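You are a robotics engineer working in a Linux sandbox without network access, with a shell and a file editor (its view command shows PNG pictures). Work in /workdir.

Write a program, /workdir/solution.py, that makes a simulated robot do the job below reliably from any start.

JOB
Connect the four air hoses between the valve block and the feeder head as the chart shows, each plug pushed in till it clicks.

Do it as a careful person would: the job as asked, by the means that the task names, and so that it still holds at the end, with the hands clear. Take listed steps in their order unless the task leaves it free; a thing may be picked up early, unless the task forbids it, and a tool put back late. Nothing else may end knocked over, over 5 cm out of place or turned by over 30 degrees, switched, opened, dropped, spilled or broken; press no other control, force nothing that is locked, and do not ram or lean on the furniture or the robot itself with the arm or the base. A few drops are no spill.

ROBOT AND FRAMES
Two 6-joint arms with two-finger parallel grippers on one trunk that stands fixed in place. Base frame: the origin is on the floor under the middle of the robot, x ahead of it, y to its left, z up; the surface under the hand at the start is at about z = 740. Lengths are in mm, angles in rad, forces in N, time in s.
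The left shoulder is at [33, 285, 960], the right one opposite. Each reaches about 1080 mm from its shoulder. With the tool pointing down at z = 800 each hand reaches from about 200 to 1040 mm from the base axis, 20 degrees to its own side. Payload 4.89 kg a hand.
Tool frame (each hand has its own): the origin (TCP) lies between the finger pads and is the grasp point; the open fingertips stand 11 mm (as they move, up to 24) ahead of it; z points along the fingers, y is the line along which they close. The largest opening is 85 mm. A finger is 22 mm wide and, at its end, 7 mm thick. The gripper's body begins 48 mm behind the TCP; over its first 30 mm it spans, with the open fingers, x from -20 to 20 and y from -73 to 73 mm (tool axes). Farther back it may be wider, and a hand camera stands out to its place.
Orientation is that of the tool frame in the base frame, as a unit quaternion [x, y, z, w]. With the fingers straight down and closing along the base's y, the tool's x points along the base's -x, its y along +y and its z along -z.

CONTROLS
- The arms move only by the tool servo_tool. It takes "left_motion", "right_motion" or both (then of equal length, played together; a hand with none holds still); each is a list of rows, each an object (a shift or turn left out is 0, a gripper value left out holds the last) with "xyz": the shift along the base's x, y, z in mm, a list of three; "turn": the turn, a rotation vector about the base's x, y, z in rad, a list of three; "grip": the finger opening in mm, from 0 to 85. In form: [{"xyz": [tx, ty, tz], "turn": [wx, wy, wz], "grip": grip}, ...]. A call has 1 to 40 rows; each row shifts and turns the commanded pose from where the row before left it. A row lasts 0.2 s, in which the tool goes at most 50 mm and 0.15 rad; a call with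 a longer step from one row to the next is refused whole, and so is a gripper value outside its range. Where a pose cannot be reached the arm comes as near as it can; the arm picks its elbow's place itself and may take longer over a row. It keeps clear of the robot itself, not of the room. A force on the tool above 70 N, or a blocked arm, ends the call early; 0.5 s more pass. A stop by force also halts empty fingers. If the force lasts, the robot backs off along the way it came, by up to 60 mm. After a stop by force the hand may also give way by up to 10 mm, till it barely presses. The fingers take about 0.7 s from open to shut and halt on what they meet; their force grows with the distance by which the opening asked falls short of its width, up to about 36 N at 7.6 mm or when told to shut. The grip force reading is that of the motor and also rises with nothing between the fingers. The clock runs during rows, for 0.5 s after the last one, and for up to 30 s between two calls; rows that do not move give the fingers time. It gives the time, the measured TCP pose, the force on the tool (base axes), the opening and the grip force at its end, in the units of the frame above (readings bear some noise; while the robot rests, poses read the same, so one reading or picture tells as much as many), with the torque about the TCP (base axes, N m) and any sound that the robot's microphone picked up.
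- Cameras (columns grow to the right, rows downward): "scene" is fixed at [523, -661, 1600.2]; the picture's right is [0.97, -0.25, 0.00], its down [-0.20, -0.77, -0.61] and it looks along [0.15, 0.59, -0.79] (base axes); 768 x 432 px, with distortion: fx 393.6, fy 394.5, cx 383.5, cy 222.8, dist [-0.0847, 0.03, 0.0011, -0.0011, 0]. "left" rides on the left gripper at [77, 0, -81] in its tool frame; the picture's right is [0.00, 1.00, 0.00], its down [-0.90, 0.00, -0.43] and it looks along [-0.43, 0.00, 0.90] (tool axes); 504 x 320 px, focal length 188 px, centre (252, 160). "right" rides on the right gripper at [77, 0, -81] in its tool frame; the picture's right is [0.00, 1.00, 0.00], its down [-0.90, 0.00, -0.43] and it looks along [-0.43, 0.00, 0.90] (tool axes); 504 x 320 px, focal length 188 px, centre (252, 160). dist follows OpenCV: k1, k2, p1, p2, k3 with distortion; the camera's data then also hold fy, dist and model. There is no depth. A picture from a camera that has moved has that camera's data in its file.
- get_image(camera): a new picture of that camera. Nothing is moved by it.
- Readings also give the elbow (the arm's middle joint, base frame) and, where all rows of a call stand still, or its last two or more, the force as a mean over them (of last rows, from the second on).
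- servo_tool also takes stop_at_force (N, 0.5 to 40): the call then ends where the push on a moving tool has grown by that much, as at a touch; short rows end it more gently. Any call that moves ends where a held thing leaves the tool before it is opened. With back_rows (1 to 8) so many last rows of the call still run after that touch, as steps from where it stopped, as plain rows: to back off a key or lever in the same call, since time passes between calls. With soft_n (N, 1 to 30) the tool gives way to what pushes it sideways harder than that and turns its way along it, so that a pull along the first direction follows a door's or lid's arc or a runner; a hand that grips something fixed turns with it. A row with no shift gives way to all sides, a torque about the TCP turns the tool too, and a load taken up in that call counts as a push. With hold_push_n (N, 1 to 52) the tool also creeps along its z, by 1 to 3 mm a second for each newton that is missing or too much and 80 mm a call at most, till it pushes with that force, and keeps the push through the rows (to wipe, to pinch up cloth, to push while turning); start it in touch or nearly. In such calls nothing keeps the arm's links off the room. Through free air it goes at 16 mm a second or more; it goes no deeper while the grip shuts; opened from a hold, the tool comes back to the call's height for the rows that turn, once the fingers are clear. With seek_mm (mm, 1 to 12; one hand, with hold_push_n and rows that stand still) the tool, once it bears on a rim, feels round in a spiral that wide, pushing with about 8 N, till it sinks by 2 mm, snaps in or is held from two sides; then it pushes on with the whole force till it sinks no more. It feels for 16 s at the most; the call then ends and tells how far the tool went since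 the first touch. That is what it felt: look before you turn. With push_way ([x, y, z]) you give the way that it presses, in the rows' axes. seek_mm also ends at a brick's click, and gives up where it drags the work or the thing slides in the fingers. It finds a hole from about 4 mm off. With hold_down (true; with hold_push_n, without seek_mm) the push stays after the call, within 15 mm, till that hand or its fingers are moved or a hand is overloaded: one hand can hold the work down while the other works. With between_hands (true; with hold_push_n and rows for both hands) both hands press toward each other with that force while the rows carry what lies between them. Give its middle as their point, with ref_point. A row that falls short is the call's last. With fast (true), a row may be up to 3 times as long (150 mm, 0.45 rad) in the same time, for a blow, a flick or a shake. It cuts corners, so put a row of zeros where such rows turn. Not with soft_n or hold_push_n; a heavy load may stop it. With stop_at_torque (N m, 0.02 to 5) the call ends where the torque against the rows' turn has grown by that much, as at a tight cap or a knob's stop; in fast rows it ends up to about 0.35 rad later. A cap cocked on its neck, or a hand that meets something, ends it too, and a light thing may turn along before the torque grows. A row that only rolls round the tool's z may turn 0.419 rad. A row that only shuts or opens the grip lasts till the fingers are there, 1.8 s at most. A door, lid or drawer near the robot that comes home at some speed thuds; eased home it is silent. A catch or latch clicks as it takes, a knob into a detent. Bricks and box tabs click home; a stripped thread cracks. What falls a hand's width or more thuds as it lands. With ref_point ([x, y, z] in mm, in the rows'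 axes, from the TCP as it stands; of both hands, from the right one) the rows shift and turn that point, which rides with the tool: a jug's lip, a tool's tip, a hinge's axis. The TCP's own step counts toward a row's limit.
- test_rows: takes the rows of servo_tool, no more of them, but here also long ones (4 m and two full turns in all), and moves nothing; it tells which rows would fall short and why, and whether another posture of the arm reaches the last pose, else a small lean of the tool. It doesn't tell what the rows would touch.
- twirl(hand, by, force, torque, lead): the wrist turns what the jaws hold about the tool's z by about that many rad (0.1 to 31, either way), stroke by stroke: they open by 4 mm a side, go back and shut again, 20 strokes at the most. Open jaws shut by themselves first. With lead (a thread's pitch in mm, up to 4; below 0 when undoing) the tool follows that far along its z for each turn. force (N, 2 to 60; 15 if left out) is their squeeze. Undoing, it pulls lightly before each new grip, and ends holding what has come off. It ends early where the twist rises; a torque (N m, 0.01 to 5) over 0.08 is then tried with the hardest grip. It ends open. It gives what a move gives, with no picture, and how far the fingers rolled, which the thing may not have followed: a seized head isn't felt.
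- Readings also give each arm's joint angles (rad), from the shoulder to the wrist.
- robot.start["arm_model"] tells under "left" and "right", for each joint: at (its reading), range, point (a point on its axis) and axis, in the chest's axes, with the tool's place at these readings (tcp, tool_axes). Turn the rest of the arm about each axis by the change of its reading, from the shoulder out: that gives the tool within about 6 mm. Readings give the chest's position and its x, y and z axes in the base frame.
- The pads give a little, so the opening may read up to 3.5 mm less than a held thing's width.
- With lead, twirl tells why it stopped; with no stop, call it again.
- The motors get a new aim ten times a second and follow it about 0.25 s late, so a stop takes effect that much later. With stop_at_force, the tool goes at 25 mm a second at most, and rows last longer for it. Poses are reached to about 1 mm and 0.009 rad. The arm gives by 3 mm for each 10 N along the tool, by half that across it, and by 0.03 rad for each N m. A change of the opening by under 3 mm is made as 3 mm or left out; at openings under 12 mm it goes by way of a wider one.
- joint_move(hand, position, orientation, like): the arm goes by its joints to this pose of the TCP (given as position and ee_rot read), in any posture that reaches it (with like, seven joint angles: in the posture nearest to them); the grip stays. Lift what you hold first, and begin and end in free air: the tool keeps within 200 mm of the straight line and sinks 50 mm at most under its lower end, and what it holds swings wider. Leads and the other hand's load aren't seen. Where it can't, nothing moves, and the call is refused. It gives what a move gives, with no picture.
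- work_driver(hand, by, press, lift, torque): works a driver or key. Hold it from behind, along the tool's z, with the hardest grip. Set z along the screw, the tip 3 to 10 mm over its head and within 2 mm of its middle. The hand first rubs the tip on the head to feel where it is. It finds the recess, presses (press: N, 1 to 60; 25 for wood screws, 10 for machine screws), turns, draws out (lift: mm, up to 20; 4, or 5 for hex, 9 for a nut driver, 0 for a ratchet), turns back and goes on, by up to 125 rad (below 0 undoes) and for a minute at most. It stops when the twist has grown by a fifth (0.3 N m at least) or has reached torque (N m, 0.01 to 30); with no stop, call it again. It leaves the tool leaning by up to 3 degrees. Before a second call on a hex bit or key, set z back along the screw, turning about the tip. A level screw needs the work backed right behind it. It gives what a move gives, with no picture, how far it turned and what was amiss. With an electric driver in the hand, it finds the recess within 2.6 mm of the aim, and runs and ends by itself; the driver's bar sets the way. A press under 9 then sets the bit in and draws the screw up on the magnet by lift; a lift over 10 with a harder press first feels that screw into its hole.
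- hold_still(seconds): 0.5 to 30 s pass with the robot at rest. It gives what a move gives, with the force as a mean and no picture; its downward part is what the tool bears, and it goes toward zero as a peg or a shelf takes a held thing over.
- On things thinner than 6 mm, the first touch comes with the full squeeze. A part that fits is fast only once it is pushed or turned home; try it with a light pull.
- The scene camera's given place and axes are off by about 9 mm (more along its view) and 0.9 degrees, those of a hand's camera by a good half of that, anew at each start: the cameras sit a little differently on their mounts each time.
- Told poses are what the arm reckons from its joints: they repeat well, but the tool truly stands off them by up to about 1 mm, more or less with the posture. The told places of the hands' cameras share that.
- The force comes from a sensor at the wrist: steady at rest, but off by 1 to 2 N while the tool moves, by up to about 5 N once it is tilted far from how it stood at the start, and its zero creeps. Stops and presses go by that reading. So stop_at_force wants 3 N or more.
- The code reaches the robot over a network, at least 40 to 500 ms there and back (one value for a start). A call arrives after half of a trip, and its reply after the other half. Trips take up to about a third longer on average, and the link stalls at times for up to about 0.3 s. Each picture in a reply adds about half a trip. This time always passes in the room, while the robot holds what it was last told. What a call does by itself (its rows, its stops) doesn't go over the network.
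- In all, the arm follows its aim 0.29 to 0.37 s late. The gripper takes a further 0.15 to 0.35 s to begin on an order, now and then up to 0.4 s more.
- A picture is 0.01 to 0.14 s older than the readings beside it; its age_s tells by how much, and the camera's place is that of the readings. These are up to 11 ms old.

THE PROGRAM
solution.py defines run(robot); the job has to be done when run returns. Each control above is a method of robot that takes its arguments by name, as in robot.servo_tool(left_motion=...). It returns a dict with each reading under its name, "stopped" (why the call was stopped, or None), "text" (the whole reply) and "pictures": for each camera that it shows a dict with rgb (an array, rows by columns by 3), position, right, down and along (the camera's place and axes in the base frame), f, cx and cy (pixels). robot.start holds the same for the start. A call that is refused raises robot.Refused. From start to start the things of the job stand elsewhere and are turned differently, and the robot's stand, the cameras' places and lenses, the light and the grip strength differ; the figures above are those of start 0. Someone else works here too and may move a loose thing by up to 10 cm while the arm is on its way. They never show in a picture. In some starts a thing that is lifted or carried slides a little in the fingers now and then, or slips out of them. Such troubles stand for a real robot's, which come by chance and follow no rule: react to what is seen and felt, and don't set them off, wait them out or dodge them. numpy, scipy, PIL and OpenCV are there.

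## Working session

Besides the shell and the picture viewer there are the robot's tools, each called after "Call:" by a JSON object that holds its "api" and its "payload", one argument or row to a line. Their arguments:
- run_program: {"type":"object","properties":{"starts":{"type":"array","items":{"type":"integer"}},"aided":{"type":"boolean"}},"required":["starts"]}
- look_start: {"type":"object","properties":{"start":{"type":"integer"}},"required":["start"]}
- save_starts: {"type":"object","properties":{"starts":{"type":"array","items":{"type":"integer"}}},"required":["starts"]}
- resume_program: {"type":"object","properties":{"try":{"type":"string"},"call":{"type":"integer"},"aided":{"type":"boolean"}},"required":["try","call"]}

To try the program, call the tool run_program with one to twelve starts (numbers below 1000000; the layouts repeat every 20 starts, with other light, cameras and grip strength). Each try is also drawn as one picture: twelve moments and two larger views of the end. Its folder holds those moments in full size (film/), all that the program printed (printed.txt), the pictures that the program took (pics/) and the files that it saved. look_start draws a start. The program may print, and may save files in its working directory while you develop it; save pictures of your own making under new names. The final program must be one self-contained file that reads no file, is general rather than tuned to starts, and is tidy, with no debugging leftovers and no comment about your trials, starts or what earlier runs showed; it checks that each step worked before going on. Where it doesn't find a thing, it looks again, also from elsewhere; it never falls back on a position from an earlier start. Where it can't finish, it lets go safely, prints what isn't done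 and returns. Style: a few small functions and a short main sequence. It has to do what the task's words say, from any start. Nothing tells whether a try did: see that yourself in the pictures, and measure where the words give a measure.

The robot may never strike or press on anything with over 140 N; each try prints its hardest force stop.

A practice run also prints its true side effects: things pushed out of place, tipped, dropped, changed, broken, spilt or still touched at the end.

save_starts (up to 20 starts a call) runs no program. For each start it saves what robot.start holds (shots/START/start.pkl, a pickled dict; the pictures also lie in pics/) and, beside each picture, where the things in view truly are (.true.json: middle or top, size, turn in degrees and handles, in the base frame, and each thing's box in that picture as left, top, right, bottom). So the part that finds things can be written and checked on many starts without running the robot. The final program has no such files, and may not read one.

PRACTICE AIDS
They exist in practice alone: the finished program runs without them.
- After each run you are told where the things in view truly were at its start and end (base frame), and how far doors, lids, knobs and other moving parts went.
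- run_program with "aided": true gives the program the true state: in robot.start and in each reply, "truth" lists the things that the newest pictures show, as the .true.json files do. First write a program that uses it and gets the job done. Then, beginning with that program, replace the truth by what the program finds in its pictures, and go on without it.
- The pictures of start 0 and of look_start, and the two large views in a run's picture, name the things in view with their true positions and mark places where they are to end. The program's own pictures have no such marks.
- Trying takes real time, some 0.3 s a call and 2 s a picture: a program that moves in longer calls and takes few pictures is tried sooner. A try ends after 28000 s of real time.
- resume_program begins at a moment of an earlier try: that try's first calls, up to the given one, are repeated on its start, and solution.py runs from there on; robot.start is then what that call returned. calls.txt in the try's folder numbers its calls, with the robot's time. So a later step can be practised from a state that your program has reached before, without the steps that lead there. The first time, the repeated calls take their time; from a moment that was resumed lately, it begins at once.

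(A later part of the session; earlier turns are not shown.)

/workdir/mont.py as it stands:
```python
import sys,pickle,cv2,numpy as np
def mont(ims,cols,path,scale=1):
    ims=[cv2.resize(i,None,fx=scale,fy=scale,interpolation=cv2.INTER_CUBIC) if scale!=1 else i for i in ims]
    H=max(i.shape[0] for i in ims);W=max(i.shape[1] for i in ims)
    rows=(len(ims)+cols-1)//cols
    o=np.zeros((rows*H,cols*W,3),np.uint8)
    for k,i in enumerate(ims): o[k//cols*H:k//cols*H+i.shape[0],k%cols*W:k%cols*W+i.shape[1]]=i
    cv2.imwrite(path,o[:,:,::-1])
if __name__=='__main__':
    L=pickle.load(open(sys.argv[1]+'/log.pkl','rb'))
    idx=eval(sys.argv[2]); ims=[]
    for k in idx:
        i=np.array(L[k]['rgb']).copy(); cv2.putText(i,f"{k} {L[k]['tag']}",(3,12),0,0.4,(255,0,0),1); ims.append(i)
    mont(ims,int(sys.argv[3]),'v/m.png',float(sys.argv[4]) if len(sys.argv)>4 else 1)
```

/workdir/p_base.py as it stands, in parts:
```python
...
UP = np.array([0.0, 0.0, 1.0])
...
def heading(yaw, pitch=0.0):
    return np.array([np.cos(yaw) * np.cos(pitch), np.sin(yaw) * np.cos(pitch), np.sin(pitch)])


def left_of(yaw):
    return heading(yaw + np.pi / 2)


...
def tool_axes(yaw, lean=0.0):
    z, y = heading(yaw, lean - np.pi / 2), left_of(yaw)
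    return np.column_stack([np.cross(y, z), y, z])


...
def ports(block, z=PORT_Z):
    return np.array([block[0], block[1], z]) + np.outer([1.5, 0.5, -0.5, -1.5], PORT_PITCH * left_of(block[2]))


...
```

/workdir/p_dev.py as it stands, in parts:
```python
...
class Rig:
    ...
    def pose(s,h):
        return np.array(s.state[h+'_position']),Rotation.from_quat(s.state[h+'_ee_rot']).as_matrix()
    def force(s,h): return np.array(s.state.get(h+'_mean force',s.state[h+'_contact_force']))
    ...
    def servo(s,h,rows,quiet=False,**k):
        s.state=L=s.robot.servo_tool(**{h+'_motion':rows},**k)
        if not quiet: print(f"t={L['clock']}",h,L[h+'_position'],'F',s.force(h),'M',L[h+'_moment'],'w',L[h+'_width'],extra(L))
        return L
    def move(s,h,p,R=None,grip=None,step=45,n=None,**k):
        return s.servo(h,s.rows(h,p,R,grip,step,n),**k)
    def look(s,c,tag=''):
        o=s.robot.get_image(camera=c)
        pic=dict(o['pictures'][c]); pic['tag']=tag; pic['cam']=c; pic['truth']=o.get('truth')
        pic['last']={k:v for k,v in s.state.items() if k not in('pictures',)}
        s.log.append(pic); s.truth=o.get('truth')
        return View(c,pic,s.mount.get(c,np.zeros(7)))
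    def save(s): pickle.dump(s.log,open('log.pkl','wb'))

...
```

Call:
{"api": "run_program", "payload": {
  "starts": [1,2,5,8],
  "aided": true
}}

```text
start 1: the program ran to its end; ended at 174 s after 129 calls; force stops 0; side effects: none; picture: runs/005_start1/film.png
truly, at the start (base frame, mm): red hose middle [525.0, 312.0, 743.0]; red plug middle [534.0, 174.0, 747.0], turned 163.0 degrees; red plug middle [439.0, 204.0, 747.0], turned 163.0 degrees; yellow hose middle [658.0, -195.0, 743.0]; yellow plug middle [795.0, -211.0, 747.0], turned -118.0 degrees; yellow plug middle [748.0, -299.0, 747.0], turned -118.0 degrees; blue hose middle [627.0, 469.0, 743.0]; blue plug middle [732.0, 558.0, 747.0], turned -71.0 degrees; blue plug middle [764.0, 463.0, 747.0], turned -71.0 degrees; green hose middle [503.0, -151.0, 743.0]; green plug middle [462.0, -20.0, 747.0], turned -4.0 degrees; green plug middle [561.0, -26.0, 747.0], turned -4.0 degrees; feeder head middle [703.0, 13.0, 805.0], turned -117.0 degrees; valve block middle [683.0, 250.0, 801.0], turned -75.0 degrees
truly, at the end (base frame, mm): red hose middle [524.0, 310.0, 743.0]; red plug middle [534.0, 174.0, 747.0], turned 163.0 degrees; red plug middle [438.0, 199.0, 748.0], turned 162.0 degrees; yellow hose middle [658.0, -195.0, 743.0]; yellow plug middle [795.0, -211.0, 747.0], turned -118.0 degrees; yellow plug middle [748.0, -299.0, 747.0], turned -118.0 degrees; blue hose middle [627.0, 469.0, 743.0]; blue plug middle [732.0, 558.0, 747.0], turned -71.0 degrees; blue plug middle [764.0, 463.0, 747.0], turned -71.0 degrees; green hose middle [508.0, 40.0, 753.0]; green plug middle [648.0, 15.0, 787.0], turned -116.0 degrees; green plug middle [597.0, -36.0,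 748.0], turned -102.0 degrees; valve block middle [688.0, 251.0, 801.0], turned -77.0 degrees
[0.19, 0.18, 0.09] w 30.4 ["stopped in row 5 (right hand): the force on the tool changed by as much as was asked; the commanded pose now lies on the row's line, as far along as the tool got"]
t=114.2 right [461.5, -27.3, 766.7] F [ 1.5 -1.6  0.1] M [0.2, 0.18, 0.06] w 14.8 []
inhand [ 0.38318577 -0.05903103 19.88829316]
t=115.7 right [461.5, -27.5, 826.4] F [ 1.4 -1.6 -0.7] M [0.22, 0.18, 0.05] w 14.8 []
t=119.6 right [597.4, 40.4, 820.7] F [ 1.   0.2 -1. ] M [-0.06, 0.1, -0.02] w 14.8 []
t=121.0 right [624.9, 26.7, 806.2] F [ 1.3  0.5 -0.8] M [-0.1, 0.18, -0.05] w 14.8 []
t=122.0 right [624.6, 26.7, 806.2] F [ 1.3  0.6 -0.7] M [-0.12, 0.19, -0.05] w 14.8 []
   [-1.6  0.5  0.3] [-0.1 -0.3 -0.1] 
   [0.5 0.1 0.2] [-0.3  0.2 -0.4] 
   [ 2.1 -0.3  0.7] [-2.6 -1.5  0.8] 
   [ 2.6 -0.3  1. ] [-6.3 -2.6  2.4] 
   [ 2.8 -0.4  1. ] [-8.4 -2.5  2.9] 
   [ 4.7 -0.6  0.2] [-7.6 -2.2  2.2] 
   [ 4.9 -0.6  0.3] [-7.9 -2.3  1.1] 
   [ 5.5 -0.4  0.4] [-10.3  -4.7   1.4] 
   [ 5.7 -0.4  0.4] [-11.1  -5.1   1.5] 
   [ 7.7 -0.3  0.4] [-9.1 -4.7  1.1] 
   [ 8.2 -0.4  0.5] [-9.8 -5.   1.5] 
   [ 8.2 -0.4  0.5] [-11.8  -5.7   3.4] 
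   [ 8.6 -0.4  0.5] [-13.5  -5.6   3.8] 
   [ 8.8 -0.4  0.6] [-16.1  -5.3   3.9] 
   [ 9.3 -0.2  0.9] [-18.7  -7.4   4.5] 
   [ 9.3 -0.3  0.9] [-19.2  -7.9   4.6] 
   [ 9.6 -0.3  1. ] [-21.7  -7.8   4.7] 
   [10.1 -0.4  1. ] [-23.4  -7.6   4.9] 
   [10.5 -0.4  1.1] [-24.2  -7.5   4.8] 
   [11.4 -0.4  1. ] [-25.8  -7.    5. ] 
   [12.2 -0.4  1.3] [-25.8  -6.7   5.1] 
   [13.1 -0.3  1.5] [-26.  -9.   6.] 
   [13.6 -0.3  1.6] [-26.6  -9.1   6. ] 
   [14.1 -0.1  1.6] [-27.6  -9.7   8. ] 
   [16.  -0.1  2. ] [-25.7  -9.1   8. ] 
   [16.  -0.1  2. ] [-28.4 -10.    7.9] 
   [16.  -0.1  2. ] [-31.   -9.6   8.1] 
   [16.1 -0.1  2.1] [-33.3  -9.1   8.2] 
   [19.  -0.4  1.7] [-29.9  -7.8   7.5] 
   [19.  -0.4  1.7] [-31.6  -9.4   7.9] 
   [19.1 -0.4  1.7] [-34.1  -9.2   8. ] 
   [21.5 -0.2  1.7] [-29.7  -6.6   7.1] 
[('green plug', [649.0, 15.0, 787.0], -116.0, 93), ('green plug', [597.0, -36.0, 748.0], -102.0, 90), ('feeder head', [708.0, 12.0, 805.0], -116.0, 0), ('valve block', [688.0, 251.0, 801.0], -77.0, 0)]
t=167.4 right [646.9, 15.9, 807.6] F [-8.6 -1.3  4.7] M [-0.24, 0.37, -0.06] w 14.8 []
t=169.2 right [646.8, 15.8, 807.6] F [ 0.62  0.9  -0.97] M [-0.17, 0.1, -0.05] w 25.6 []
t=170.6 right [629.1, 26.1, 892.7] F [ 1.8  0.5 -1. ] M [-0.1, 0.22, -0.06] w 25.6 []
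t=173.9 right [429.9, -429.5, 1080.5] F [ 0.6  0.6 -0.5] M [-0.11, 0.08, -0.02] w 85.2 []

start 2: the program ran to its end; ended at 172 s after 131 calls; force stops 0; side effects: none; picture: runs/005_start2/film.png
truly, at the start (base frame, mm): red hose middle [465.0, 86.0, 743.0]; red plug middle [522.0, -40.0, 747.0], turned -177.0 degrees; red plug middle [423.0, -45.0, 747.0], turned -177.0 degrees; yellow hose middle [458.0, -446.0, 743.0]; yellow plug middle [578.0, -379.0, 747.0], turned -82.0 degrees; yellow plug middle [592.0, -478.0, 747.0], turned -82.0 degrees; blue hose middle [658.0, 272.0, 743.0]; blue plug middle [796.0, 267.0, 747.0], turned -113.0 degrees; blue plug middle [757.0, 175.0, 747.0], turned -113.0 degrees; green hose middle [528.0, -283.0, 743.0]; green plug middle [438.0, -179.0, 747.0], turned 20.0 degrees; green plug middle [532.0, -145.0, 747.0], turned 20.0 degrees; valve block middle [631.0, 24.0, 801.0], turned -80.0 degrees; feeder head middle [655.0, -197.0, 805.0], turned -90.0 degrees
truly, at the end (base frame, mm): red hose middle [458.0, 57.0, 752.0]; red plug middle [525.0, -37.0, 748.0], turned -158.0 degrees; red plug middle [576.0, 39.0, 786.0], turned -81.0 degrees; yellow hose middle [458.0, -446.0, 743.0]; yellow plug middle [578.0, -379.0, 747.0], turned -82.0 degrees; yellow plug middle [592.0, -478.0, 747.0], turned -82.0 degrees; blue hose middle [658.0, 272.0, 743.0]; blue plug middle [796.0, 267.0, 747.0], turned -113.0 degrees; green hose middle [488.0, -255.0, 752.0]; green plug middle [602.0, -220.0, 786.0], turned -90.0 degrees; green plug middle [536.0, -149.0, 748.0], turned -12.0 degrees; feeder head middle [660.0, -197.0, 805.0], turned -89.0 degrees
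8, 765.2] F [1.3 0.1 0.5] M [-0.03, 0.14, 0.05] w 30.1 ["stopped in row 5 (right hand): the force on the tool changed by as much as was asked; the commanded pose now lies on the row's line, as far along as the tool got"]
t=114.7 right [440.4, -185.6, 766.4] F [0.7 0.2 0.1] M [-0.04, 0.1, 0.03] w 14.7 []
inhand [ 0.54734181  0.052681   19.52315403]
t=116.2 right [440.3, -185.9, 826.6] F [ 0.9 -0.2 -0.7] M [0.03, 0.13, 0.02] w 14.7 []
t=119.8 right [548.5, -219.6, 820.7] F [-0.1  1.1 -0.5] M [-0.18, -0.07, -0.07] w 14.7 []
t=121.2 right [577.6, -219.2, 806.1] F [ 0.5  1.2 -0.3] M [-0.18, 0.02, -0.07] w 14.7 []
t=122.2 right [579.1, -218.6, 805.9] F [-0.3  1.1 -0.6] M [-0.17, -0.09, -0.07] w 14.7 []
   [-1.1 -0.1 -0.1] [ 0.6 -0.3  0. ] 
   [1.2 0.  0.1] [-0.4  0.3  1.3] 
   [2.4 0.3 0.2] [-2.6 -0.   1.2] 
   [ 3.4  0.2 -0.1] [-5.2 -0.8  1.8] 
   [ 3.9  0.2 -0.3] [-6.5 -0.6  2.1] 
   [ 3.9  0.2 -0.1] [-7.9 -0.3  2.5] 
   [ 4.4  0.3 -0.4] [-11.2  -1.    2.7] 
   [ 4.6  0.4 -0.4] [-12.6  -1.4   3.4] 
   [ 4.7  0.3 -0.4] [-15.3  -0.8   4. ] 
   [ 5.3 -0.1 -0.3] [-16.   -0.1   4.2] 
   [5.7 0.1 0. ] [-18.1  -2.3   5.2] 
   [5.9 0.2 0. ] [-21.1  -1.6   5.5] 
   [6.8 0.1 0.4] [-21.8  -0.9   5.7] 
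   [8.  0.3 0.5] [-21.7  -1.6   7.3] 
   [8.9 0.1 0.7] [-21.8  -2.    7.1] 
   [10.1  0.3  0.8] [-22.2  -2.    7.3] 
   [10.9  0.1  1. ] [-22.3  -2.5   7.2] 
   [11.6  0.1  1.2] [-23.   -1.1   7.3] 
   [12.4  0.4  1.3] [-24.3  -3.1   7.8] 
   [12.8  0.4  1.3] [-25.9  -3.5   9.8] 
   [15.2  0.1  1.1] [-23.9  -2.7   9.3] 
   [15.3  0.1  1.2] [-22.5  -2.5   9.2] 
   [15.9  0.1  1.4] [-26.2  -3.7   9.7] 
   [16.   0.   1.5] [-29.3  -3.3  10.4] 
   [16.1  0.   1.5] [-29.3  -3.2  10.4] 
   [16.1  0.1  1.5] [-33.3  -4.5  11.2] 
   [17.6  0.1  1.2] [-30.7  -3.9  10. ] 
   [17.7  0.2  1.2] [-33.1  -4.8   8.8] 
   [20.5 -0.3  1. ] [-27.7  -4.6   7.8] 
   [20.6 -0.2  1. ] [-32.5  -5.4   9.4] 
   [22.  -0.1  0.8] [-31.   -4.5   9. ] 
[('green plug', [602.0, -220.0, 786.0], -90.0, 96), ('green plug', [536.0, -149.0, 748.0], -12.0, 90), ('feeder head', [660.0, -197.0, 805.0], -89.0, 0), ('valve block', [638.0, 26.0, 801.0], -81.0, 0)]
t=165.9 right [603.2, -219.3, 806.3] F [-3.9 -0.4  2.8] M [-0.27, 0.2, 0.05] w 14.7 []
t=167.6 right [603.1, -219.3, 806.5] F [-0.35  1.07 -0.06] M [-0.21, -0.03, -0.08] w 26.2 []
t=169.0 right [580.9, -219.1, 892.6] F [ 0.9  0.3 -0.3] M [-0.06, 0.08, -0.06] w 26.2 []
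t=171.6 right [429.2, -429.7, 1079.0] F [ 0.1  0.1 -0.7] M [-0.02, 0.02, -0.01] w 85.1 []

start 5: the program ran to its end; ended at 181 s after 129 calls; force stops 0; side effects: none; picture: runs/005_start5/film.png
truly, at the start (base frame, mm): red hose middle [551.0, 297.0, 743.0]; red plug middle [630.0, 184.0, 747.0], turned -166.0 degrees; red plug middle [533.0, 161.0, 747.0], turned -166.0 degrees; yellow hose middle [689.0, -330.0, 743.0]; yellow plug middle [765.0, -215.0, 747.0], turned -55.0 degrees; yellow plug middle [823.0, -296.0, 747.0], turned -54.0 degrees; blue hose middle [750.0, 427.0, 743.0]; blue plug middle [869.0, 496.0, 747.0], turned -81.0 degrees; blue plug middle [885.0, 398.0, 747.0], turned -81.0 degrees; green hose middle [569.0, -135.0, 743.0]; green plug middle [526.0, -4.0, 747.0], turned -3.0 degrees; green plug middle [626.0, -9.0, 747.0], turned -3.0 degrees; valve block middle [785.0, 262.0, 801.0], turned -70.0 degrees
truly, at the end (base frame, mm): red hose middle [595.0, 258.0, 752.0]; red plug middle [656.0, 178.0, 748.0], turned -159.0 degrees; red plug middle [728.0, 266.0, 786.0], turned -70.0 degrees; yellow hose middle [689.0, -330.0, 743.0]; yellow plug middle [765.0, -215.0, 747.0], turned -55.0 degrees; yellow plug middle [823.0, -296.0, 747.0], turned -54.0 degrees; blue hose middle [750.0, 427.0, 743.0]; blue plug middle [869.0, 496.0, 747.0], turned -81.0 degrees; green hose middle [596.0, -50.0, 753.0]; green plug middle [723.0, -6.0, 787.0], turned -85.0 degrees; green plug middle [683.0, 7.0, 748.0], turned -34.0 degrees
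1.9] F [-0.5 -1.   0.1] M [0.11, -0.08, -0.05] w 30.4 []
t=119.0 right [525.4, -11.1, 765.6] F [-0.3 -0.1  0.7] M [0.0, -0.05, -0.05] w 30.4 ["stopped in row 5 (right hand): the force on the tool changed by as much as was asked; the commanded pose now lies on the row's line, as far along as the tool got"]
t=120.7 right [525.3, -11.3, 766.6] F [-0.5 -0.7 -0.2] M [0.08, -0.08, -0.06] w 14.7 []
inhand [ 0.20842582 -0.31209746 19.7963633 ]
t=122.4 right [525.4, -11.3, 826.5] F [-0.7 -0.6 -0.9] M [0.07, -0.11, -0.07] w 14.7 []
t=125.5 right [667.1, -11.4, 820.8] F [0.7 0.1 0.1] M [-0.03, 0.11, -0.03] w 14.7 []
t=127.0 right [696.9, -9.4, 806.2] F [-0.1  0.   0.2] M [-0.02, 0.01, -0.02] w 14.7 []
t=128.1 right [697.3, -8.7, 806.0] F [-0.4  0.   0.2] M [-0.03, -0.04, -0.03] w 14.7 []
   [-0.9  0.4 -0.1] [ 0.7 -0.3 -0.3] 
   [0.3 0.2 0. ] [ 1.  -0.3 -0.5] 
   [1.8 0.7 0.5] [-3.  -0.2  1.3] 
   [1.9 0.7 0.6] [-8.7 -0.5  2.9] 
   [3.8 0.7 0.4] [-6.6 -1.5  1.7] 
   [4.2 0.7 0.4] [-7.8 -0.5  0.8] 
   [4.9 0.5 0.3] [-8.6 -2.   1.7] 
   [5.3 0.5 0.3] [-10.1  -2.    2.5] 
   [6.8 0.9 0.1] [-10.7  -1.8   2.8] 
   [7.3 0.7 0.2] [-12.3  -2.    3.5] 
   [7.3 0.7 0.2] [-12.4  -1.9   3.6] 
   [7.6 0.8 0.3] [-16.5  -3.6   4.1] 
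   [7.7 0.8 0.4] [-18.8  -2.6   4.2] 
   [7.8 0.9 0.4] [-22.3  -4.3   6.4] 
   [8.7 0.7 0.5] [-24.5  -4.3   6.7] 
   [9.4 0.9 0.8] [-24.8  -4.5   6.8] 
   [10.2  0.9  0.9] [-24.8  -4.7   7. ] 
   [11.   0.8  1. ] [-25.   -4.6   6.9] 
   [11.7  0.9  1.1] [-25.3  -4.5   7. ] 
   [11.9  1.   1.1] [-27.7  -6.    7.6] 
   [12.1  0.8  1.2] [-29.5  -4.7   7.8] 
   [13.1  0.8  1.1] [-30.   -6.    7.3] 
   [15.3  1.   0.5] [-27.2  -5.    5.4] 
   [15.3  1.   0.5] [-30.6  -4.9   6.3] 
   [17.1  0.9  0.6] [-29.3  -6.1   6. ] 
   [17.1  0.9  0.6] [-31.1  -5.    6.2] 
   [18.4  0.9  0.6] [-29.9  -6.3   6.9] 
   [19.9  1.3  0.6] [-28.8  -6.1   5.2] 
   [20.   1.3  0.6] [-29.9  -5.2   5.4] 
   [22.2  1.1  0.3] [-26.5  -3.8   5. ] 
[('green plug', [723.0, -6.0, 787.0], -85.0, 94), ('green plug', [683.0, 7.0, 748.0], -34.0, 90), ('feeder head', [776.0, 22.0, 805.0], -85.0, 0), ('valve block', [790.0, 264.0, 801.0], -71.0, 0)]
t=173.6 right [722.1, -5.7, 806.1] F [-3.5 -0.7  1. ] M [-0.16, 0.41, 0.16] w 14.7 []
t=175.5 right [722.1, -5.7, 806.1] F [ 0.41 -0.26  0.43] M [0.04, 0.06, -0.02] w 26.5 []
t=176.9 right [700.0, -7.8, 892.6] F [ 0.4 -0.3 -0.5] M [0.05, 0.06, -0.02] w 26.5 []
t=180.5 right [430.3, -429.5, 1080.1] F [ 0.2  0.1 -0.1] M [-0.02, 0.06, -0.03] w 85.1 []

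start 8: the program ran to its end; ended at 164 s after 125 calls; force stops 0; side effects: none; picture: runs/005_start8/film.png
truly, at the start (base frame, mm): red hose middle [568.0, 291.0, 743.0]; red plug middle [627.0, 166.0, 747.0], turned -176.0 degrees; red plug middle [527.0, 159.0, 747.0], turned -176.0 degrees; yellow hose middle [744.0, -250.0, 745.0]; yellow plug middle [875.0, -207.0, 747.0], turned -92.0 degrees; yellow plug middle [870.0, -306.0, 747.0], turned -92.0 degrees; blue hose middle [622.0, 520.0, 743.0]; blue plug middle [760.0, 521.0, 747.0], turned -111.0 degrees; blue plug middle [724.0, 427.0, 747.0], turned -111.0 degrees; green hose middle [640.0, -152.0, 745.0]; green plug middle [572.0, -32.0, 747.0], turned 9.0 degrees; green plug middle [671.0, -17.0, 747.0], turned 7.0 degrees; valve block middle [711.0, 245.0, 801.0], turned -88.0 degrees
truly, at the end (base frame, mm): red hose middle [564.0, 297.0, 753.0]; red plug middle [623.0, 180.0, 748.0], turned -163.0 degrees; red plug middle [663.0, 267.0, 787.0], turned -88.0 degrees; yellow hose middle [735.0, -237.0, 745.0]; yellow plug middle [855.0, -203.0, 748.0], turned -99.0 degrees; yellow plug middle [868.0, -307.0, 747.0], turned -100.0 degrees; blue hose middle [622.0, 520.0, 743.0]; blue plug middle [760.0, 521.0, 747.0], turned -111.0 degrees; blue plug middle [724.0, 427.0, 747.0], turned -111.0 degrees; green hose middle [656.0, -111.0, 759.0]; green plug middle [716.0, -10.0, 787.0], turned -83.0 degrees; green plug middle [675.0, -13.0, 748.0], turned 15.0 degrees; valve block middle [714.0, 245.0, 801.0], turned -89.0 degrees
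.2] M [-0.15, 0.02, 0.0] w 30.4 []
t=106.8 right [572.8, -39.6, 771.1] F [-0.6  1.   0.8] M [-0.18, -0.13, -0.02] w 30.4 []
t=108.6 right [572.8, -39.8, 765.2] F [0.1 0.9 0.2] M [-0.15, 0.01, 0.0] w 30.4 ["stopped in row 5 (right hand): the force on the tool changed by as much as was asked; the commanded pose now lies on the row's line, as far along as the tool got"]
t=110.4 right [572.8, -39.3, 766.2] F [-0.3  0.7 -0.1] M [-0.12, -0.07, -0.03] w 14.8 []
inhand [ 0.30900047 -0.38150501 19.40882815]
t=112.0 right [572.3, -39.7, 826.4] F [-0.5  0.4 -0.3] M [-0.08, -0.09, -0.05] w 14.8 []
t=115.1 right [657.7, -16.4, 820.1] F [-0.1  0.2 -0.4] M [-0.07, -0.06, -0.02] w 14.8 []
t=116.5 right [686.8, -14.1, 806.2] F [ 0.1 -0.6 -0.9] M [0.02, -0.01, 0.01] w 14.8 []
t=117.5 right [688.2, -13.8, 804.7] F [ 0.  -0.6 -1.5] M [0.05, -0.06, 0.01] w 14.8 []
   [-1.   0.  -0.7] [ 0.3 -0.1  0.4] 
   [ 0.1  0.2 -0.2] [-3.1  0.6  1.7] 
   [0.4 0.3 0.1] [-8.8 -0.7  3.1] 
   [3.9 0.2 0.3] [-5.4 -0.4  2.6] 
   [4.3 0.3 0.3] [-6.5 -0.1  3.7] 
   [4.7 0.1 0.1] [-7.8  0.9  4. ] 
   [5.2 0.3 0.2] [-10.5  -0.6   4.7] 
   [6.7 0.4 0.3] [-10.4  -0.3   4.1] 
   [7.  0.5 0.4] [-12.3  -0.5   4.5] 
   [7.1 0.5 0.4] [-13.7  -0.6   4.6] 
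   [7.  0.3 0.5] [-17.5  -1.4   5.3] 
   [8.  0.3 0.8] [-18.1  -0.8   5.6] 
   [8.6 0.5 0.9] [-18.7  -0.4   5.6] 
   [8.7 0.5 0.9] [-19.9  -0.3   5.5] 
   [9.4 0.4 1.2] [-22.9  -1.3   6.4] 
   [9.4 0.5 1.2] [-25.6  -1.8   8.4] 
   [10.1  0.5  1.2] [-28.   -2.6   9. ] 
   [10.6  0.6  1.2] [-28.6  -2.9   8.7] 
   [14.3  0.4  1.7] [-19.3  -0.5   7.7] snap
   [14.3  0.4  1.7] [-20.9  -0.7   7.6] 
   [14.5  0.5  1.8] [-25.1  -1.7   8.7] 
   [14.5  0.4  1.8] [-27.3  -0.9   8.9] 
   [14.6  0.5  1.8] [-29.5  -2.8   9.5] 
   [14.7  0.5  1.9] [-31.7  -2.    9.9] 
   [14.9  0.6  2. ] [-35.7  -2.8  10.7] 
   [15.2  0.2  2.1] [-37.9  -1.9  11. ] 
   [15.5  0.3  2.1] [-39.8  -3.9  11.5] 
   [20.1  0.   1.8] [-30.8  -2.8   9.3] 
[('green plug', [717.0, -10.0, 788.0], -83.0, 91), ('green plug', [675.0, -13.0, 748.0], 15.0, 90), ('feeder head', [764.0, 19.0, 805.0], -83.0, 0), ('valve block', [714.0, 245.0, 801.0], -89.0, 0)]
t=157.0 right [710.3, -10.6, 806.9] F [-3.7 -0.1  3.1] M [0.03, 0.06, 0.07] w 14.8 []
t=158.9 right [710.3, -10.8, 806.9] F [ 0.02 -0.5  -0.89] M [0.08, -0.03, -0.01] w 25.6 []
t=160.3 right [688.2, -14.4, 891.5] F [-0.2 -0.2 -1.5] M [0.0, -0.08, -0.04] w 25.6 []
t=163.7 right [429.3, -429.1, 1080.5] F [-0.1  0.3 -1.2] M [-0.06, 0.0, -0.02] w 84.8 []
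```

```bash
cd /workdir; for s in 1 2 5 8; do grep -E "rms|^\[\(0" runs/005_start$s/printed.txt | sed -n '1p;4p' | cut -c1-260; done; grep -A14 -m1 "w 30" runs/005_start1/printed.txt | cut -c1-130; for s in 2 5 8; do awk '/^   \[/{printf "%s;", $0} /^\[\(.red/{print; exit}' runs/005_start$s/printed.txt | tr -s ' ' | cut -c1-1500; done; python3 mont.py runs/005_start1 "[13,14,15,17]" 4 0.8
```

```text
[(0.29685717821121216, array([6.4500000e+02, 2.4000000e+02, 2.7925268e-01])), (0.26883310079574585, array([ 6.66000000e+02,  3.00000000e+01, -4.53785606e-01]))]
70 [-1.714, -0.621, 4.13, -0.003, 0.006, -0.007, 0.001, 6.836, 2.313, 5.967, -0.002, -0.002, 0.001, 0.001, 643.756, 240.123, 0.263, 666.691, 31.878, -0.461, 787.654] rms 0.22006706494759035
[(0.2962731122970581, array([ 615., -195.,    0.])), (0.287667453289032, array([5.91000000e+02, 1.80000000e+01, 1.74532925e-01]))]
67 [1.689, -2.678, 1.869, -0.006, -0.006, 0.001, -0.004, -2.605, 1.245, 4.728, -0.006, -0.003, 0.006, 0.001, 591.293, 18.038, 0.174, 613.322, -196.275, -0.005, 786.886] rms 0.1683592664211682
[(0.28708723187446594, array([7.62000000e+02, 2.55000000e+02, 3.14159265e-01])), (0.22754061222076416, array([7.44000000e+02, 1.50000000e+01, 6.98131701e-02]))]
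55 [0.036, -6.036, 3.276, 0.002, -0.003, 0.001, 0.0, 1.363, 5.548, 8.428, 0.002, 0.012, -0.008, -0.003, 747.554, 247.207, 0.358, 730.462, 16.892, 0.081, 787.747] rms 0.1711377675422206
[(0.2994677722454071, array([6.7500000e+02, 2.4900000e+02, 3.4906585e-02])), (0.2713504135608673, array([7.26000000e+02, 1.20000000e+01, 1.04719755e-01]))]
51 [-0.768, -3.562, 5.95, -0.002, -0.002, -0.001, 0.002, 5.167, 1.784, -9.932, 0.001, 0.01, -0.003, 0.001, 671.359, 243.697, 0.03, 719.589, 13.487, 0.119, 787.344] rms 0.16133353973323838
t=41.4 left [442.0, 211.3, 915.9] F [ 0.7 -0.4  0.7] M [0.1, 0.09, -0.01] w 30.4 []
t=43.0 left [440.9, 211.4, 816.2] F [0.3 0.5 0.7] M [-0.03, 0.05, 0.03] w 30.4 []
t=44.1 left [441.4, 211.2, 771.4] F [0.7 0.6 0.5] M [-0.06, 0.1, 0.03] w 30.4 []
t=45.9 left [441.5, 211.3, 765.1] F [ 0.4 -0.1  1. ] M [0.07, 0.07, 0.02] w 30.4 ["stopped in row 5 (left hand): the force on the 
t=47.7 left [441.7, 211.2, 766.3] F [ 0.5 -0.1  0.7] M [0.04, 0.09, 0.02] w 14.8 []
inhand [-0.05727856 -0.41010853 19.59705439]
t=49.2 left [440.9, 211.2, 825.6] F [-0.2  0.2  0.6] M [-0.01, 0.0, 0.02] w 0.0 ['stopped in row 3 (left hand): the held thing lef
t=53.2 left [575.4, 244.3, 820.3] F [-0.7 -0.3 -0.9] M [0.06, -0.12, 0.0] w 0.0 []
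t=54.5 left [602.7, 253.1, 806.9] F [-1.  -0.8 -0.4] M [0.12, -0.14, 0.03] w 0.0 []
t=55.7 left [603.7, 253.3, 805.2] F [-0.8 -0.8 -0.8] M [0.13, -0.11, 0.06] w 0.0 []
   [-0.6  0.7 -0.3] [ 0.2 -0.   0.2] 
   [ 0.9  0.3 -0.3] [0.5 0.1 0.2] 
   [ 3.1  0.6 -0.5] [0.6 0.1 0.3] 
   [ 4.4  0.5 -0.5] [0.3 0.1 0.5] 
   [ 5.7  0.5 -0.5] [ 0.2 -0.1  0.4] 
 [-0.6 -0.2 -0.8] [ 0. -0.1 0.3] ; [ 0.8 0.2 -0.8] [-1. -0.9 0.7] ; [ 1.9 -0.4 0.3] [-4.4 -0.3 2.2] ; [ 3.8 -0.6 -0.5] [-4.2 -1.4 1.4] ; [ 4. -0.6 -0.5] [-5.6 0. 1.7] ; [ 4.3 -0.5 -0.5] [-6.7 -1.8 1.6] ; [ 5. -0.6 -0.5] [-8.2 -0.8 2. ] ; [ 5.4 -0.5 -0.5] [-10. -2.5 2.3] ; [ 5.4 -0.5 -0.3] [-13.6 -1. 3.2] ; [ 5.6 -0.7 -0.2] [-16.2 0.9 3.7] ; [ 6.3 -0.7 -0.1] [-17. -1. 3.8] ; [ 6.4 -0.7 -0. ] [-20.4 0.5 4.2] ; [ 6.9 -0.6 0.1] [-21.3 -1.7 4.1] ; [ 8.3 -0.5 0.6] [-21. -0.1 5. ] ; [ 9.5 -0.5 0.9] [-21.9 0.4 6.6] ; [10. -0.4 1. ] [-21.7 -1. 5.9] ; [11.2 -0.6 1.4] [-21.6 0.4 6.6] ; [11.9 -0.7 1.6] [-23.1 0.7 8.5] ; [12.2 -0.6 1.7] [-24.1 0.7 8.7] ; [12.6 -0.6 1.4] [-25.3 -1.4 8.6] ; [13.2 -0.6 1.5] [-27.1 -0.3 9.4] ; [13.6 -0.6 1.6] [-27.9 -0.2 9.5] ; [14.1 -0.6 1.7] [-30.6 -0.8 9.7] ; [15.7 -0.4 1.9] [-27.8 -0. 9.4] ; [17.2 -0.1 1.7] [-28.2 0.7 9.6] ; [17.2 -0.2 1.7] [-30. 1.9 10. ] ; [19.4 0.1 1.8] [-27.7 2.3 9.4] ; [19.5 0. 1.8] [-30.3 2.5 9.8] ; [19.5 0. 1.8] [-30.4 2.4 9.7] ; [22.5 0.3 1.6] [-26.6 1.8 8.5] ;[('red plug', [525.0, -37.0, 748.0], -158.0, 90), ('red plug', [576.0, 39.0, 786.0], -80.0, 97), ('valve block', [638.0, 26.0, 801.0], -81.0, 0), ('feeder head', [655.0, -197.0, 805.0], -90.0, 0)]
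 [-1. -0.2 -0.6] [ 0.3 -0.2 -0.2] ; [ 0.6 0.8 -0.4] [-0.1 -0.1 0.1] ; [1.2 0.2 0.4] [-4. 0.3 1.8] ; [ 3.3 0.3 -0.3] [-4.4 0.2 2.1] ; [ 4. 0.1 -0.3] [-4.2 0.7 1. ] ; [ 4.4 -0. -0.4] [-5.3 0.9 1.2] ; [ 4.8 0.2 -0.4] [-8.4 0.8 1.6] ; [ 5. 0.2 -0.3] [-11.5 0.7 2.1] ; [ 5.4 0.3 -0.2] [-11.8 0.5 2. ] ; [6. 0.4 0. ] [-13.5 -0.1 2.7] ; [6.2 0.6 0.2] [-17.6 2.5 3.6] ; [6.2 0.6 0.2] [-17.9 2.8 3.6] ; [6.4 0.6 0.3] [-20.6 1.9 3.9] ; [6.6 0.6 0.4] [-24.3 3.5 4.7] ; [6.8 0.5 0.2] [-27.3 3.6 6.9] ; [7. 0.5 0.3] [-29.9 3.1 7.5] ; [7.1 0.6 0.3] [-29.8 3. 7.6] ; [7.9 0.5 0.4] [-31. 2.3 7.6] ; [8.1 0.5 0.4] [-32. 2.4 7.9] ; [11.7 0.5 0.9] [-26.5 2.8 7.7] ; [11.8 0.5 1. ] [-29.4 2.7 7.7] ; [11.9 0.5 1. ] [-29.2 2.6 7.7] ; [14.4 0.6 0.1] [-28.5 1.8 6.6] ; [16. 0.6 -0.1] [-26.2 2.3 5.9] ; [16.9 1. -0.3] [-24.1 1.3 4.4] ; [17.8 1.1 -0.3] [-25.4 4.3 4.6] ; [17.8 1.1 -0.3] [-27.6 3.7 5. ] ; [19.4 1.5 -0.1] [-25.7 2.9 4.5] ; [21.3 1.8 -0.3] [-25.4 3.3 4.2] ;[('red plug', [656.0, 178.0, 748.0], -158.0, 90), ('red plug', [728.0, 266.0, 786.0], -70.0, 95), ('valve block', [790.0, 264.0, 801.0], -71.0, 0), ('feeder head', [770.0, 21.0, 805.0], -85.0, 0)]
 [-1.3 0.3 -0.4] [0.3 0.5 0.4] ; [ 0.7 0.1 -0.3] [-1.9 -0.1 0.9] ; [1.8 0. 0.5] [-4.4 0.5 2.4] ; [ 1.9 -0.1 0.6] [-8.3 1. 3.9] ; [ 4.9 0. -0.1] [-3.9 -0.1 2.1] ; [5.1 0. 0. ] [-7.9 0.7 2.3] ; [5.1 0. 0. ] [-7.8 0.8 2.3] ; [6.2 0.4 0.2] [-9.7 0.3 2.7] ; [6.8 0.1 0.4] [-10.5 0. 2.8] ; [6.9 0.1 0.4] [-15.6 1.5 6. ] ; [ 6.9 -0. 0.5] [-15.4 1.6 6. ] ; [7.1 0.1 0.5] [-19.5 1.1 6.8] ; [ 7.2 -0. 0.6] [-22. 2.5 7.4] ; [9.8 0.2 0.9] [-18.2 1.8 7.6] ; [10.7 -0. 1.3] [-18.9 2.6 6.9] ; [10.7 -0. 1.3] [-18.9 2.7 6.8] ; [13.2 0.2 1.4] [-15.2 2.5 6.2] ; [14.8 -0.1 1.4] [-14.8 2.5 7.3] snap; [15.1 -0.1 1.4] [-16.4 2.1 7.8] ; [15.2 -0.1 1.5] [-18.9 3.5 8.5] ; [15.3 -0.1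 1.5] [-22.6 3. 9.4] ; [15.3 -0.1 1.6] [-25.3 4.3 9.9] ; [15.7 0.2 1.5] [-28.9 3.8 10.6] ; [15.9 0.2 1.6] [-29.1 3.8 10.6] ; [18.1 0.3 1.7] [-26.9 4.6 10.2] ; [19. 0.5 1.4] [-27.8 3.9 10.6] ; [19.5 0.5 1.4] [-28.1 4.3 10.6] ;[('red plug', [623.0, 180.0, 748.0], -163.0, 90), ('red plug', [663.0, 267.0, 787.0], -89.0, 92), ('valve block', [714.0, 245.0, 801.0], -89.0, 0), ('feeder head', [759.0, 19.0, 805.0], -83.0, 0)]
```

View /workdir/v/m.png

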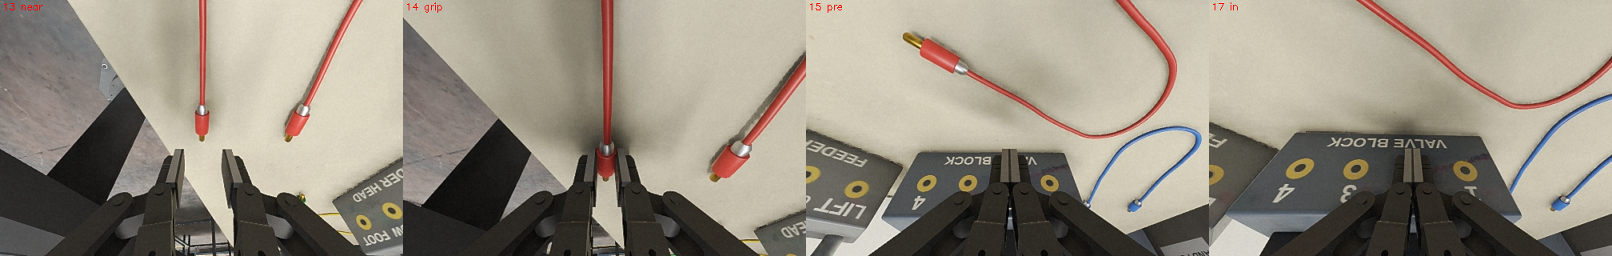

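```bash
cd /workdir; python3 - <<'E'
import re
for s in (5,2):
    t=open(f'runs/005_start{s}/printed.txt').read().split('\n')
    i=[k for k,x in enumerate(t) if x.startswith('   [')][0]
    print(t[i-3][:60],t[i-1][:60],sep='\n')
    tt=t[i-3].split()[0][2:]
    print([x for x in open(f'runs/005_start{s}/calls.txt') if f' {tt} s' in x])
E
cat > exp5.py <<'E'
CFG={5:([747.554, 247.207, 0.358],),2:([591.293, 18.038, 0.174],)}
def run(robot):
    rig=Rig(robot); H='left'
    try:
        b=CFG[5 if rig.pose(H)[0][0]>620 else 2][0]
        t=np.radians(15); P=ports(b,787.0+DZ)[1]; n=heading(b[2]); R=tool_axes(b[2],t); G=-19.6*R[:,2]
        A=np.array([n,left_of(b[2]),UP])
        def tr(tag):
            rig.look(H,tag); print(tag,[(t['centre'],t['tilt'],t['yaw']) for t in rig.truth if t['name'] in('red plug','valve block') and t['centre'][2]>760])
        def push(steps,fmax,off):
            f0=rig.force(H); out=[]
            for d in steps:
                o=rig.servo(H,[{'xyz':(n*d).tolist()},{},{}],quiet=True)
                q=A@(rig.pose(H)[0]-G+off*n-P); f=A@(rig.force(H)-f0)
                out.append(f"{q[0]:.1f},{q[2]:.1f}:{-f[0]:.0f},{f[1]:.0f},{f[2]:.0f}{o.get('heard','')}")
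                if o.get('heard') or -f[0]>fmax: break
            print(' | '.join(out))
        rig.move(H,P-31*n+G,R,step=20,quiet=True); rig.move(H,P-30*n+G,R,quiet=True); tr('pre')
        push([2]*14,15,27); tr('stage1')
        rig.servo(H,[{'xyz':(n*(rig.force(H)@n)*0.3).tolist()}],quiet=True)
        rig.servo(H,[{'grip':24}],quiet=True); tr('open')
        rig.move(H,P-49*n+G,R,quiet=True)
        rig.servo(H,[{'grip':GW}]); tr('behind')
        push([2]*20,45,51.5); tr('stage2')
    finally:
        rig.save()
E
(cat p_base.py p_dev.py; echo "DZ=1.2; GW=12"; cat exp5.py) > solution.py
```

```text
t=55.8 left [677.4, 246.1, 821.3] F [-0.5 -0.1 -0.4] M [0.03
t=58.4 left [706.3, 256.8, 805.0] F [-1.  -0.1  0. ] M [0.04
['38 55.8 s servo_tool\n']
t=51.0 left [523.8, 29.8, 819.6] F [ 0.  -0.2 -0.8] M [0.04,
t=53.3 left [553.3, 35.1, 804.8] F [-0.3  0.4 -1.1] M [-0.05
['38 51.0 s servo_tool\n']
```

Call:
{"api": "resume_program", "payload": {
  "try": "runs/005_start5",
  "call": 38,
  "aided": true
}}

```text
start 5: the program ran to its end; ended at 109 s after 41 calls; force stops 0; side effects: air red hose b is still touched; picture: runs/006_start5/film.png
truly, at the start (base frame, mm): red hose middle [551.0, 297.0, 743.0]; red plug middle [630.0, 184.0, 747.0], turned -166.0 degrees; red plug middle [533.0, 161.0, 747.0], turned -166.0 degrees; yellow hose middle [689.0, -330.0, 743.0]; yellow plug middle [765.0, -215.0, 747.0], turned -55.0 degrees; yellow plug middle [823.0, -296.0, 747.0], turned -54.0 degrees; blue hose middle [750.0, 427.0, 743.0]; blue plug middle [869.0, 496.0, 747.0], turned -81.0 degrees; blue plug middle [885.0, 398.0, 747.0], turned -81.0 degrees; green hose middle [569.0, -135.0, 743.0]; green plug middle [526.0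, -4.0, 747.0], turned -3.0 degrees; green plug middle [626.0, -9.0, 747.0], turned -3.0 degrees; valve block middle [785.0, 262.0, 801.0], turned -70.0 degrees
truly, at the end (base frame, mm): red hose middle [616.0, 262.0, 755.0]; red plug middle [676.0, 178.0, 748.0], turned -160.0 degrees; red plug middle [748.0, 273.0, 788.0], turned -73.0 degrees; yellow hose middle [689.0, -330.0, 743.0]; yellow plug middle [765.0, -215.0, 747.0], turned -55.0 degrees; yellow plug middle [823.0, -296.0, 747.0], turned -54.0 degrees; blue hose middle [750.0, 427.0, 743.0]; blue plug middle [869.0, 496.0, 747.0], turned -81.0 degrees; green hose middle [569.0, -135.0, 743.0]; green plug middle [526.0, -4.0, 747.0], turned -3.0 degrees; green plug middle [626.0, -9.0, 747.0], turned -3.0 degrees; valve block middle [803.0, 266.0, 801.0], turned -73.0 degrees; feeder head middle [770.0, 21.0, 805.0], turned -85.0 degrees; hose chart middle [1008.0, 77.0, 873.0], turned -98.0 degrees
pre [([714.0, 260.0, 789.0], 90, -70.0), ([785.0, 262.0, 801.0], 0, -70.0)]
-0.2,0.4:-0,-0,-0 | 1.1,0.4:0,0,-0 | 2.2,-0.2:3,2,-0 | 4.2,-0.3:4,1,-1 | 6.5,-0.4:3,1,-1 | 8.0,-0.2:5,1,-1 | 8.9,-0.2:8,3,-1 | 9.8,-0.3:11,3,2 | 12.0,-0.2:9,2,0 | 14.3,-0.3:9,2,1snap
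stage1 [([730.0, 266.0, 788.0], 90, -70.0), ([785.0, 262.0, 801.0], 0, -70.0)]
open [([730.0, 266.0, 788.0], 90, -70.0), ([785.0, 262.0, 801.0], 0, -70.0)]
t=79.1 left [690.0, 249.1, 808.2] F [-0.29  0.   -0.14] M [0.04, -0.09, -0.01] w 11.5 []
behind [([730.0, 266.0, 788.0], 90, -70.0), ([785.0, 262.0, 801.0], 0, -70.0)]
5.0,0.9:-0,-0,0 | 7.3,0.8:0,-0,-0 | 9.5,1.1:1,0,0 | 11.3,1.1:1,1,0 | 13.2,1.0:1,0,-0 | 14.5,0.9:4,1,1 | 14.7,0.9:6,1,1 | 15.0,0.9:12,2,3 | 15.0,1.2:18,2,3 | 15.2,1.3:24,2,4 | 15.4,1.3:29,4,5 | 15.7,1.3:33,3,6 | 17.0,1.3:37,5,9 | 18.8,1.3:38,6,9 | 21.8,1.0:37,8,8 | 28.3,0.6:25,7,3 | 28.4,0.7:26,6,4 | 31.5,0.6:24,6,4 | 33.3,0.6:25,7,5 | 35.5,0.4:24,7,5
stage2 [([748.0, 273.0, 788.0], 90, -73.0), ([803.0, 266.0, 801.0], 0, -73.0)]
```

Call:
{"api": "resume_program", "payload": {
  "try": "runs/005_start2",
  "call": 38,
  "aided": true
}}

```text
start 2: the program ran to its end; ended at 102 s after 41 calls; force stops 0; side effects: air red hose b is still touched; picture: runs/007_start2/film.png
truly, at the start (base frame, mm): red hose middle [465.0, 86.0, 743.0]; red plug middle [522.0, -40.0, 747.0], turned -177.0 degrees; red plug middle [423.0, -45.0, 747.0], turned -177.0 degrees; yellow hose middle [458.0, -446.0, 743.0]; yellow plug middle [578.0, -379.0, 747.0], turned -82.0 degrees; yellow plug middle [592.0, -478.0, 747.0], turned -82.0 degrees; blue hose middle [658.0, 272.0, 743.0]; blue plug middle [796.0, 267.0, 747.0], turned -113.0 degrees; blue plug middle [757.0, 175.0, 747.0], turned -113.0 degrees; green hose middle [528.0, -283.0, 743.0]; green plug middle [438.0, -179.0, 747.0], turned 20.0 degrees; green plug middle [532.0, -145.0, 747.0], turned 20.0 degrees; valve block middle [631.0, 24.0, 801.0], turned -80.0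 degrees; feeder head middle [655.0, -197.0, 805.0], turned -90.0 degrees
truly, at the end (base frame, mm): red hose middle [457.0, 57.0, 752.0]; red plug middle [525.0, -37.0, 748.0], turned -158.0 degrees; red plug middle [572.0, 37.0, 787.0], turned -80.0 degrees; yellow hose middle [458.0, -446.0, 743.0]; yellow plug middle [578.0, -379.0, 747.0], turned -82.0 degrees; yellow plug middle [592.0, -478.0, 747.0], turned -82.0 degrees; blue hose middle [658.0, 272.0, 743.0]; blue plug middle [796.0, 267.0, 747.0], turned -113.0 degrees; blue plug middle [757.0, 175.0, 747.0], turned -113.0 degrees; green hose middle [528.0, -283.0, 743.0]; green plug middle [438.0, -179.0, 747.0], turned 20.0 degrees; green plug middle [532.0, -145.0, 747.0], turned 20.0 degrees; valve block middle [631.0, 24.0, 801.0], turned -80.0 degrees; feeder head middle [655.0, -197.0, 805.0], turned -90.0 degrees; hose chart middle [869.0, -103.0, 873.0], turned -85.0 degrees
pre [([560.0, 35.0, 788.0], 90, -81.0), ([631.0, 24.0, 801.0], 0, -80.0)]
-2.2,-0.8:-0,0,0 | 0.2,-0.8:-0,0,-0 | 2.2,-0.8:0,1,-0 | 2.8,-0.5:4,-0,1 | 4.5,-0.4:5,-0,1 | 5.3,-0.8:8,-0,2 | 7.2,-1.1:9,-1,1 | 8.5,-1.0:11,-1,0 | 9.3,-0.7:15,2,1 | 9.8,-0.6:20,1,4
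stage1 [([572.0, 37.0, 787.0], 94, -81.0), ([631.0, 24.0, 801.0], 0, -80.0)]
open [([572.0, 37.0, 787.0], 94, -81.0), ([631.0, 24.0, 801.0], 0, -80.0)]
t=72.7 left [535.2, 32.1, 807.6] F [ 0.49  0.68 -0.68] M [-0.06, 0.04, -0.04] w 11.5 []
behind [([572.0, 37.0, 787.0], 94, -81.0), ([631.0, 24.0, 801.0], 0, -80.0)]
5.8,0.3:0,-0,-0 | 8.0,0.3:1,-0,-0 | 8.8,0.4:3,-1,0 | 9.3,0.4:7,-0,0 | 9.5,0.5:11,0,1 | 10.1,0.6:16,0,2 | 10.3,0.7:20,1,3 | 10.5,0.7:26,2,4 | 20.0,2.7:7,2,5 | 20.1,2.8:12,2,6 | 25.7,0.4:10,2,6 | 25.6,0.5:6,1,1 | 25.8,0.5:10,0,2 | 26.0,0.5:16,1,3 | 27.6,1.0:17,1,3 | 30.6,1.4:16,2,4 | 32.4,1.6:15,1,5 | 34.6,1.6:15,1,5 | 37.0,1.8:16,1,5 | 39.0,1.9:16,1,6
stage2 [([572.0, 37.0, 787.0], 94, -80.0), ([631.0, 24.0, 801.0], 0, -80.0)]
```

```bash
cd /workdir; cat > exp6.py <<'E'
def run(robot):
    rig=Rig(robot); H='left'
    b=[591.293, 18.038, 0.174]
    t=np.radians(15); n=heading(b[2]); l=left_of(b[2]); A=np.array([n,l,UP]); P0=ports(b,787.5)[1]
    R0=tool_axes(b[2],t)
    def tr():
        rig.look(H); rig.log.pop()
        return min([t for t in rig.truth if t['name']=='red plug'],key=lambda t:np.linalg.norm(np.array(t['centre'])-rig.pose(H)[0]))
    def ts():
        q=tr(); return f"<d{(np.array(q['centre'])-P0)@n+24.5:.0f} z{q['centre'][2]:.0f} t{q['tilt']} y{q['yaw']:.0f}>"
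    def regrasp():
        c=P0-70*n; c[2]=747.4; G=-19.6*R0[:,2]
        rig.move(H,c+G+40*UP,R0,quiet=True)
        rig.move(H,c+G+3*UP,R0,quiet=True)
        rig.servo(H,[{'grip':30}],quiet=True)
        q=tr(); yaw=np.radians(q['yaw']+90); c=np.array(q['centre'])-3.5*heading(yaw); c[2]=747.4; R=tool_axes(yaw,t)
        rig.move(H,c-19.6*R[:,2]+3*UP,R,quiet=True)
        rig.servo(H,[{'xyz':[0,0,-2]}]*5,stop_at_force=4,quiet=True)
        rig.servo(H,[{'xyz':[0,0,1.0]},{'grip':0}],quiet=True)
        p,Rm=rig.pose(H); ih=Rm.T@(c-p); ih[1]=0
        rig.servo(H,[{'xyz':[0,0,20]}]*2,quiet=True)
        return ih
    for dz,dy,dyaw in CASES:
        ih=regrasp(); R=tool_axes(b[2]+np.radians(dyaw),t); G=-R@ih-28*heading(b[2]+np.radians(dyaw)); P=P0+dz*UP+dy*l
        rig.move(H,P-12*n+G,R,step=20,quiet=True); rig.move(H,P-4*n+G,R,quiet=True)
        f0=rig.force(H); out=[ts()]
        def rep(o):
            q=A@(rig.pose(H)[0]-G-P0); f=A@(rig.force(H)-f0)
            out.append(f"{q[0]:.1f},{q[1]:.1f},{q[2]:.1f}:{-f[0]:.0f},{f[1]:.0f},{f[2]:.0f}{o.get('heard','')}"); return q,f
        for k in range(10):
            o=rig.servo(H,[{'xyz':(n*(3 if k<3 else 2)).tolist()},{},{}],quiet=True)
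            q,f=rep(o)
            if q[0]>10.8 or -f[0]>16: break
        out.append(ts())
        print((dz,dy,dyaw),out[0],' | '.join(out[2:]))
        rig.move(H,P-20*n+G,R,step=8,quiet=True)
        if rig.state[H+'_width']<10 or abs(rig.force(H)@n)>5: print('lost',rig.state[H+'_width']); break
E
(cat p_base.py p_dev.py; echo "CASES=[(-2,0,0),(-1,0,0),(0,0,0),(1,0,0),(2,0,0),(3,0,0),(1,1.5,0),(1,-1.5,0),(1,0,3),(1,0,-3),(4,0,0)]"; cat exp6.py) > solution.py
```

```text
(no output)
```

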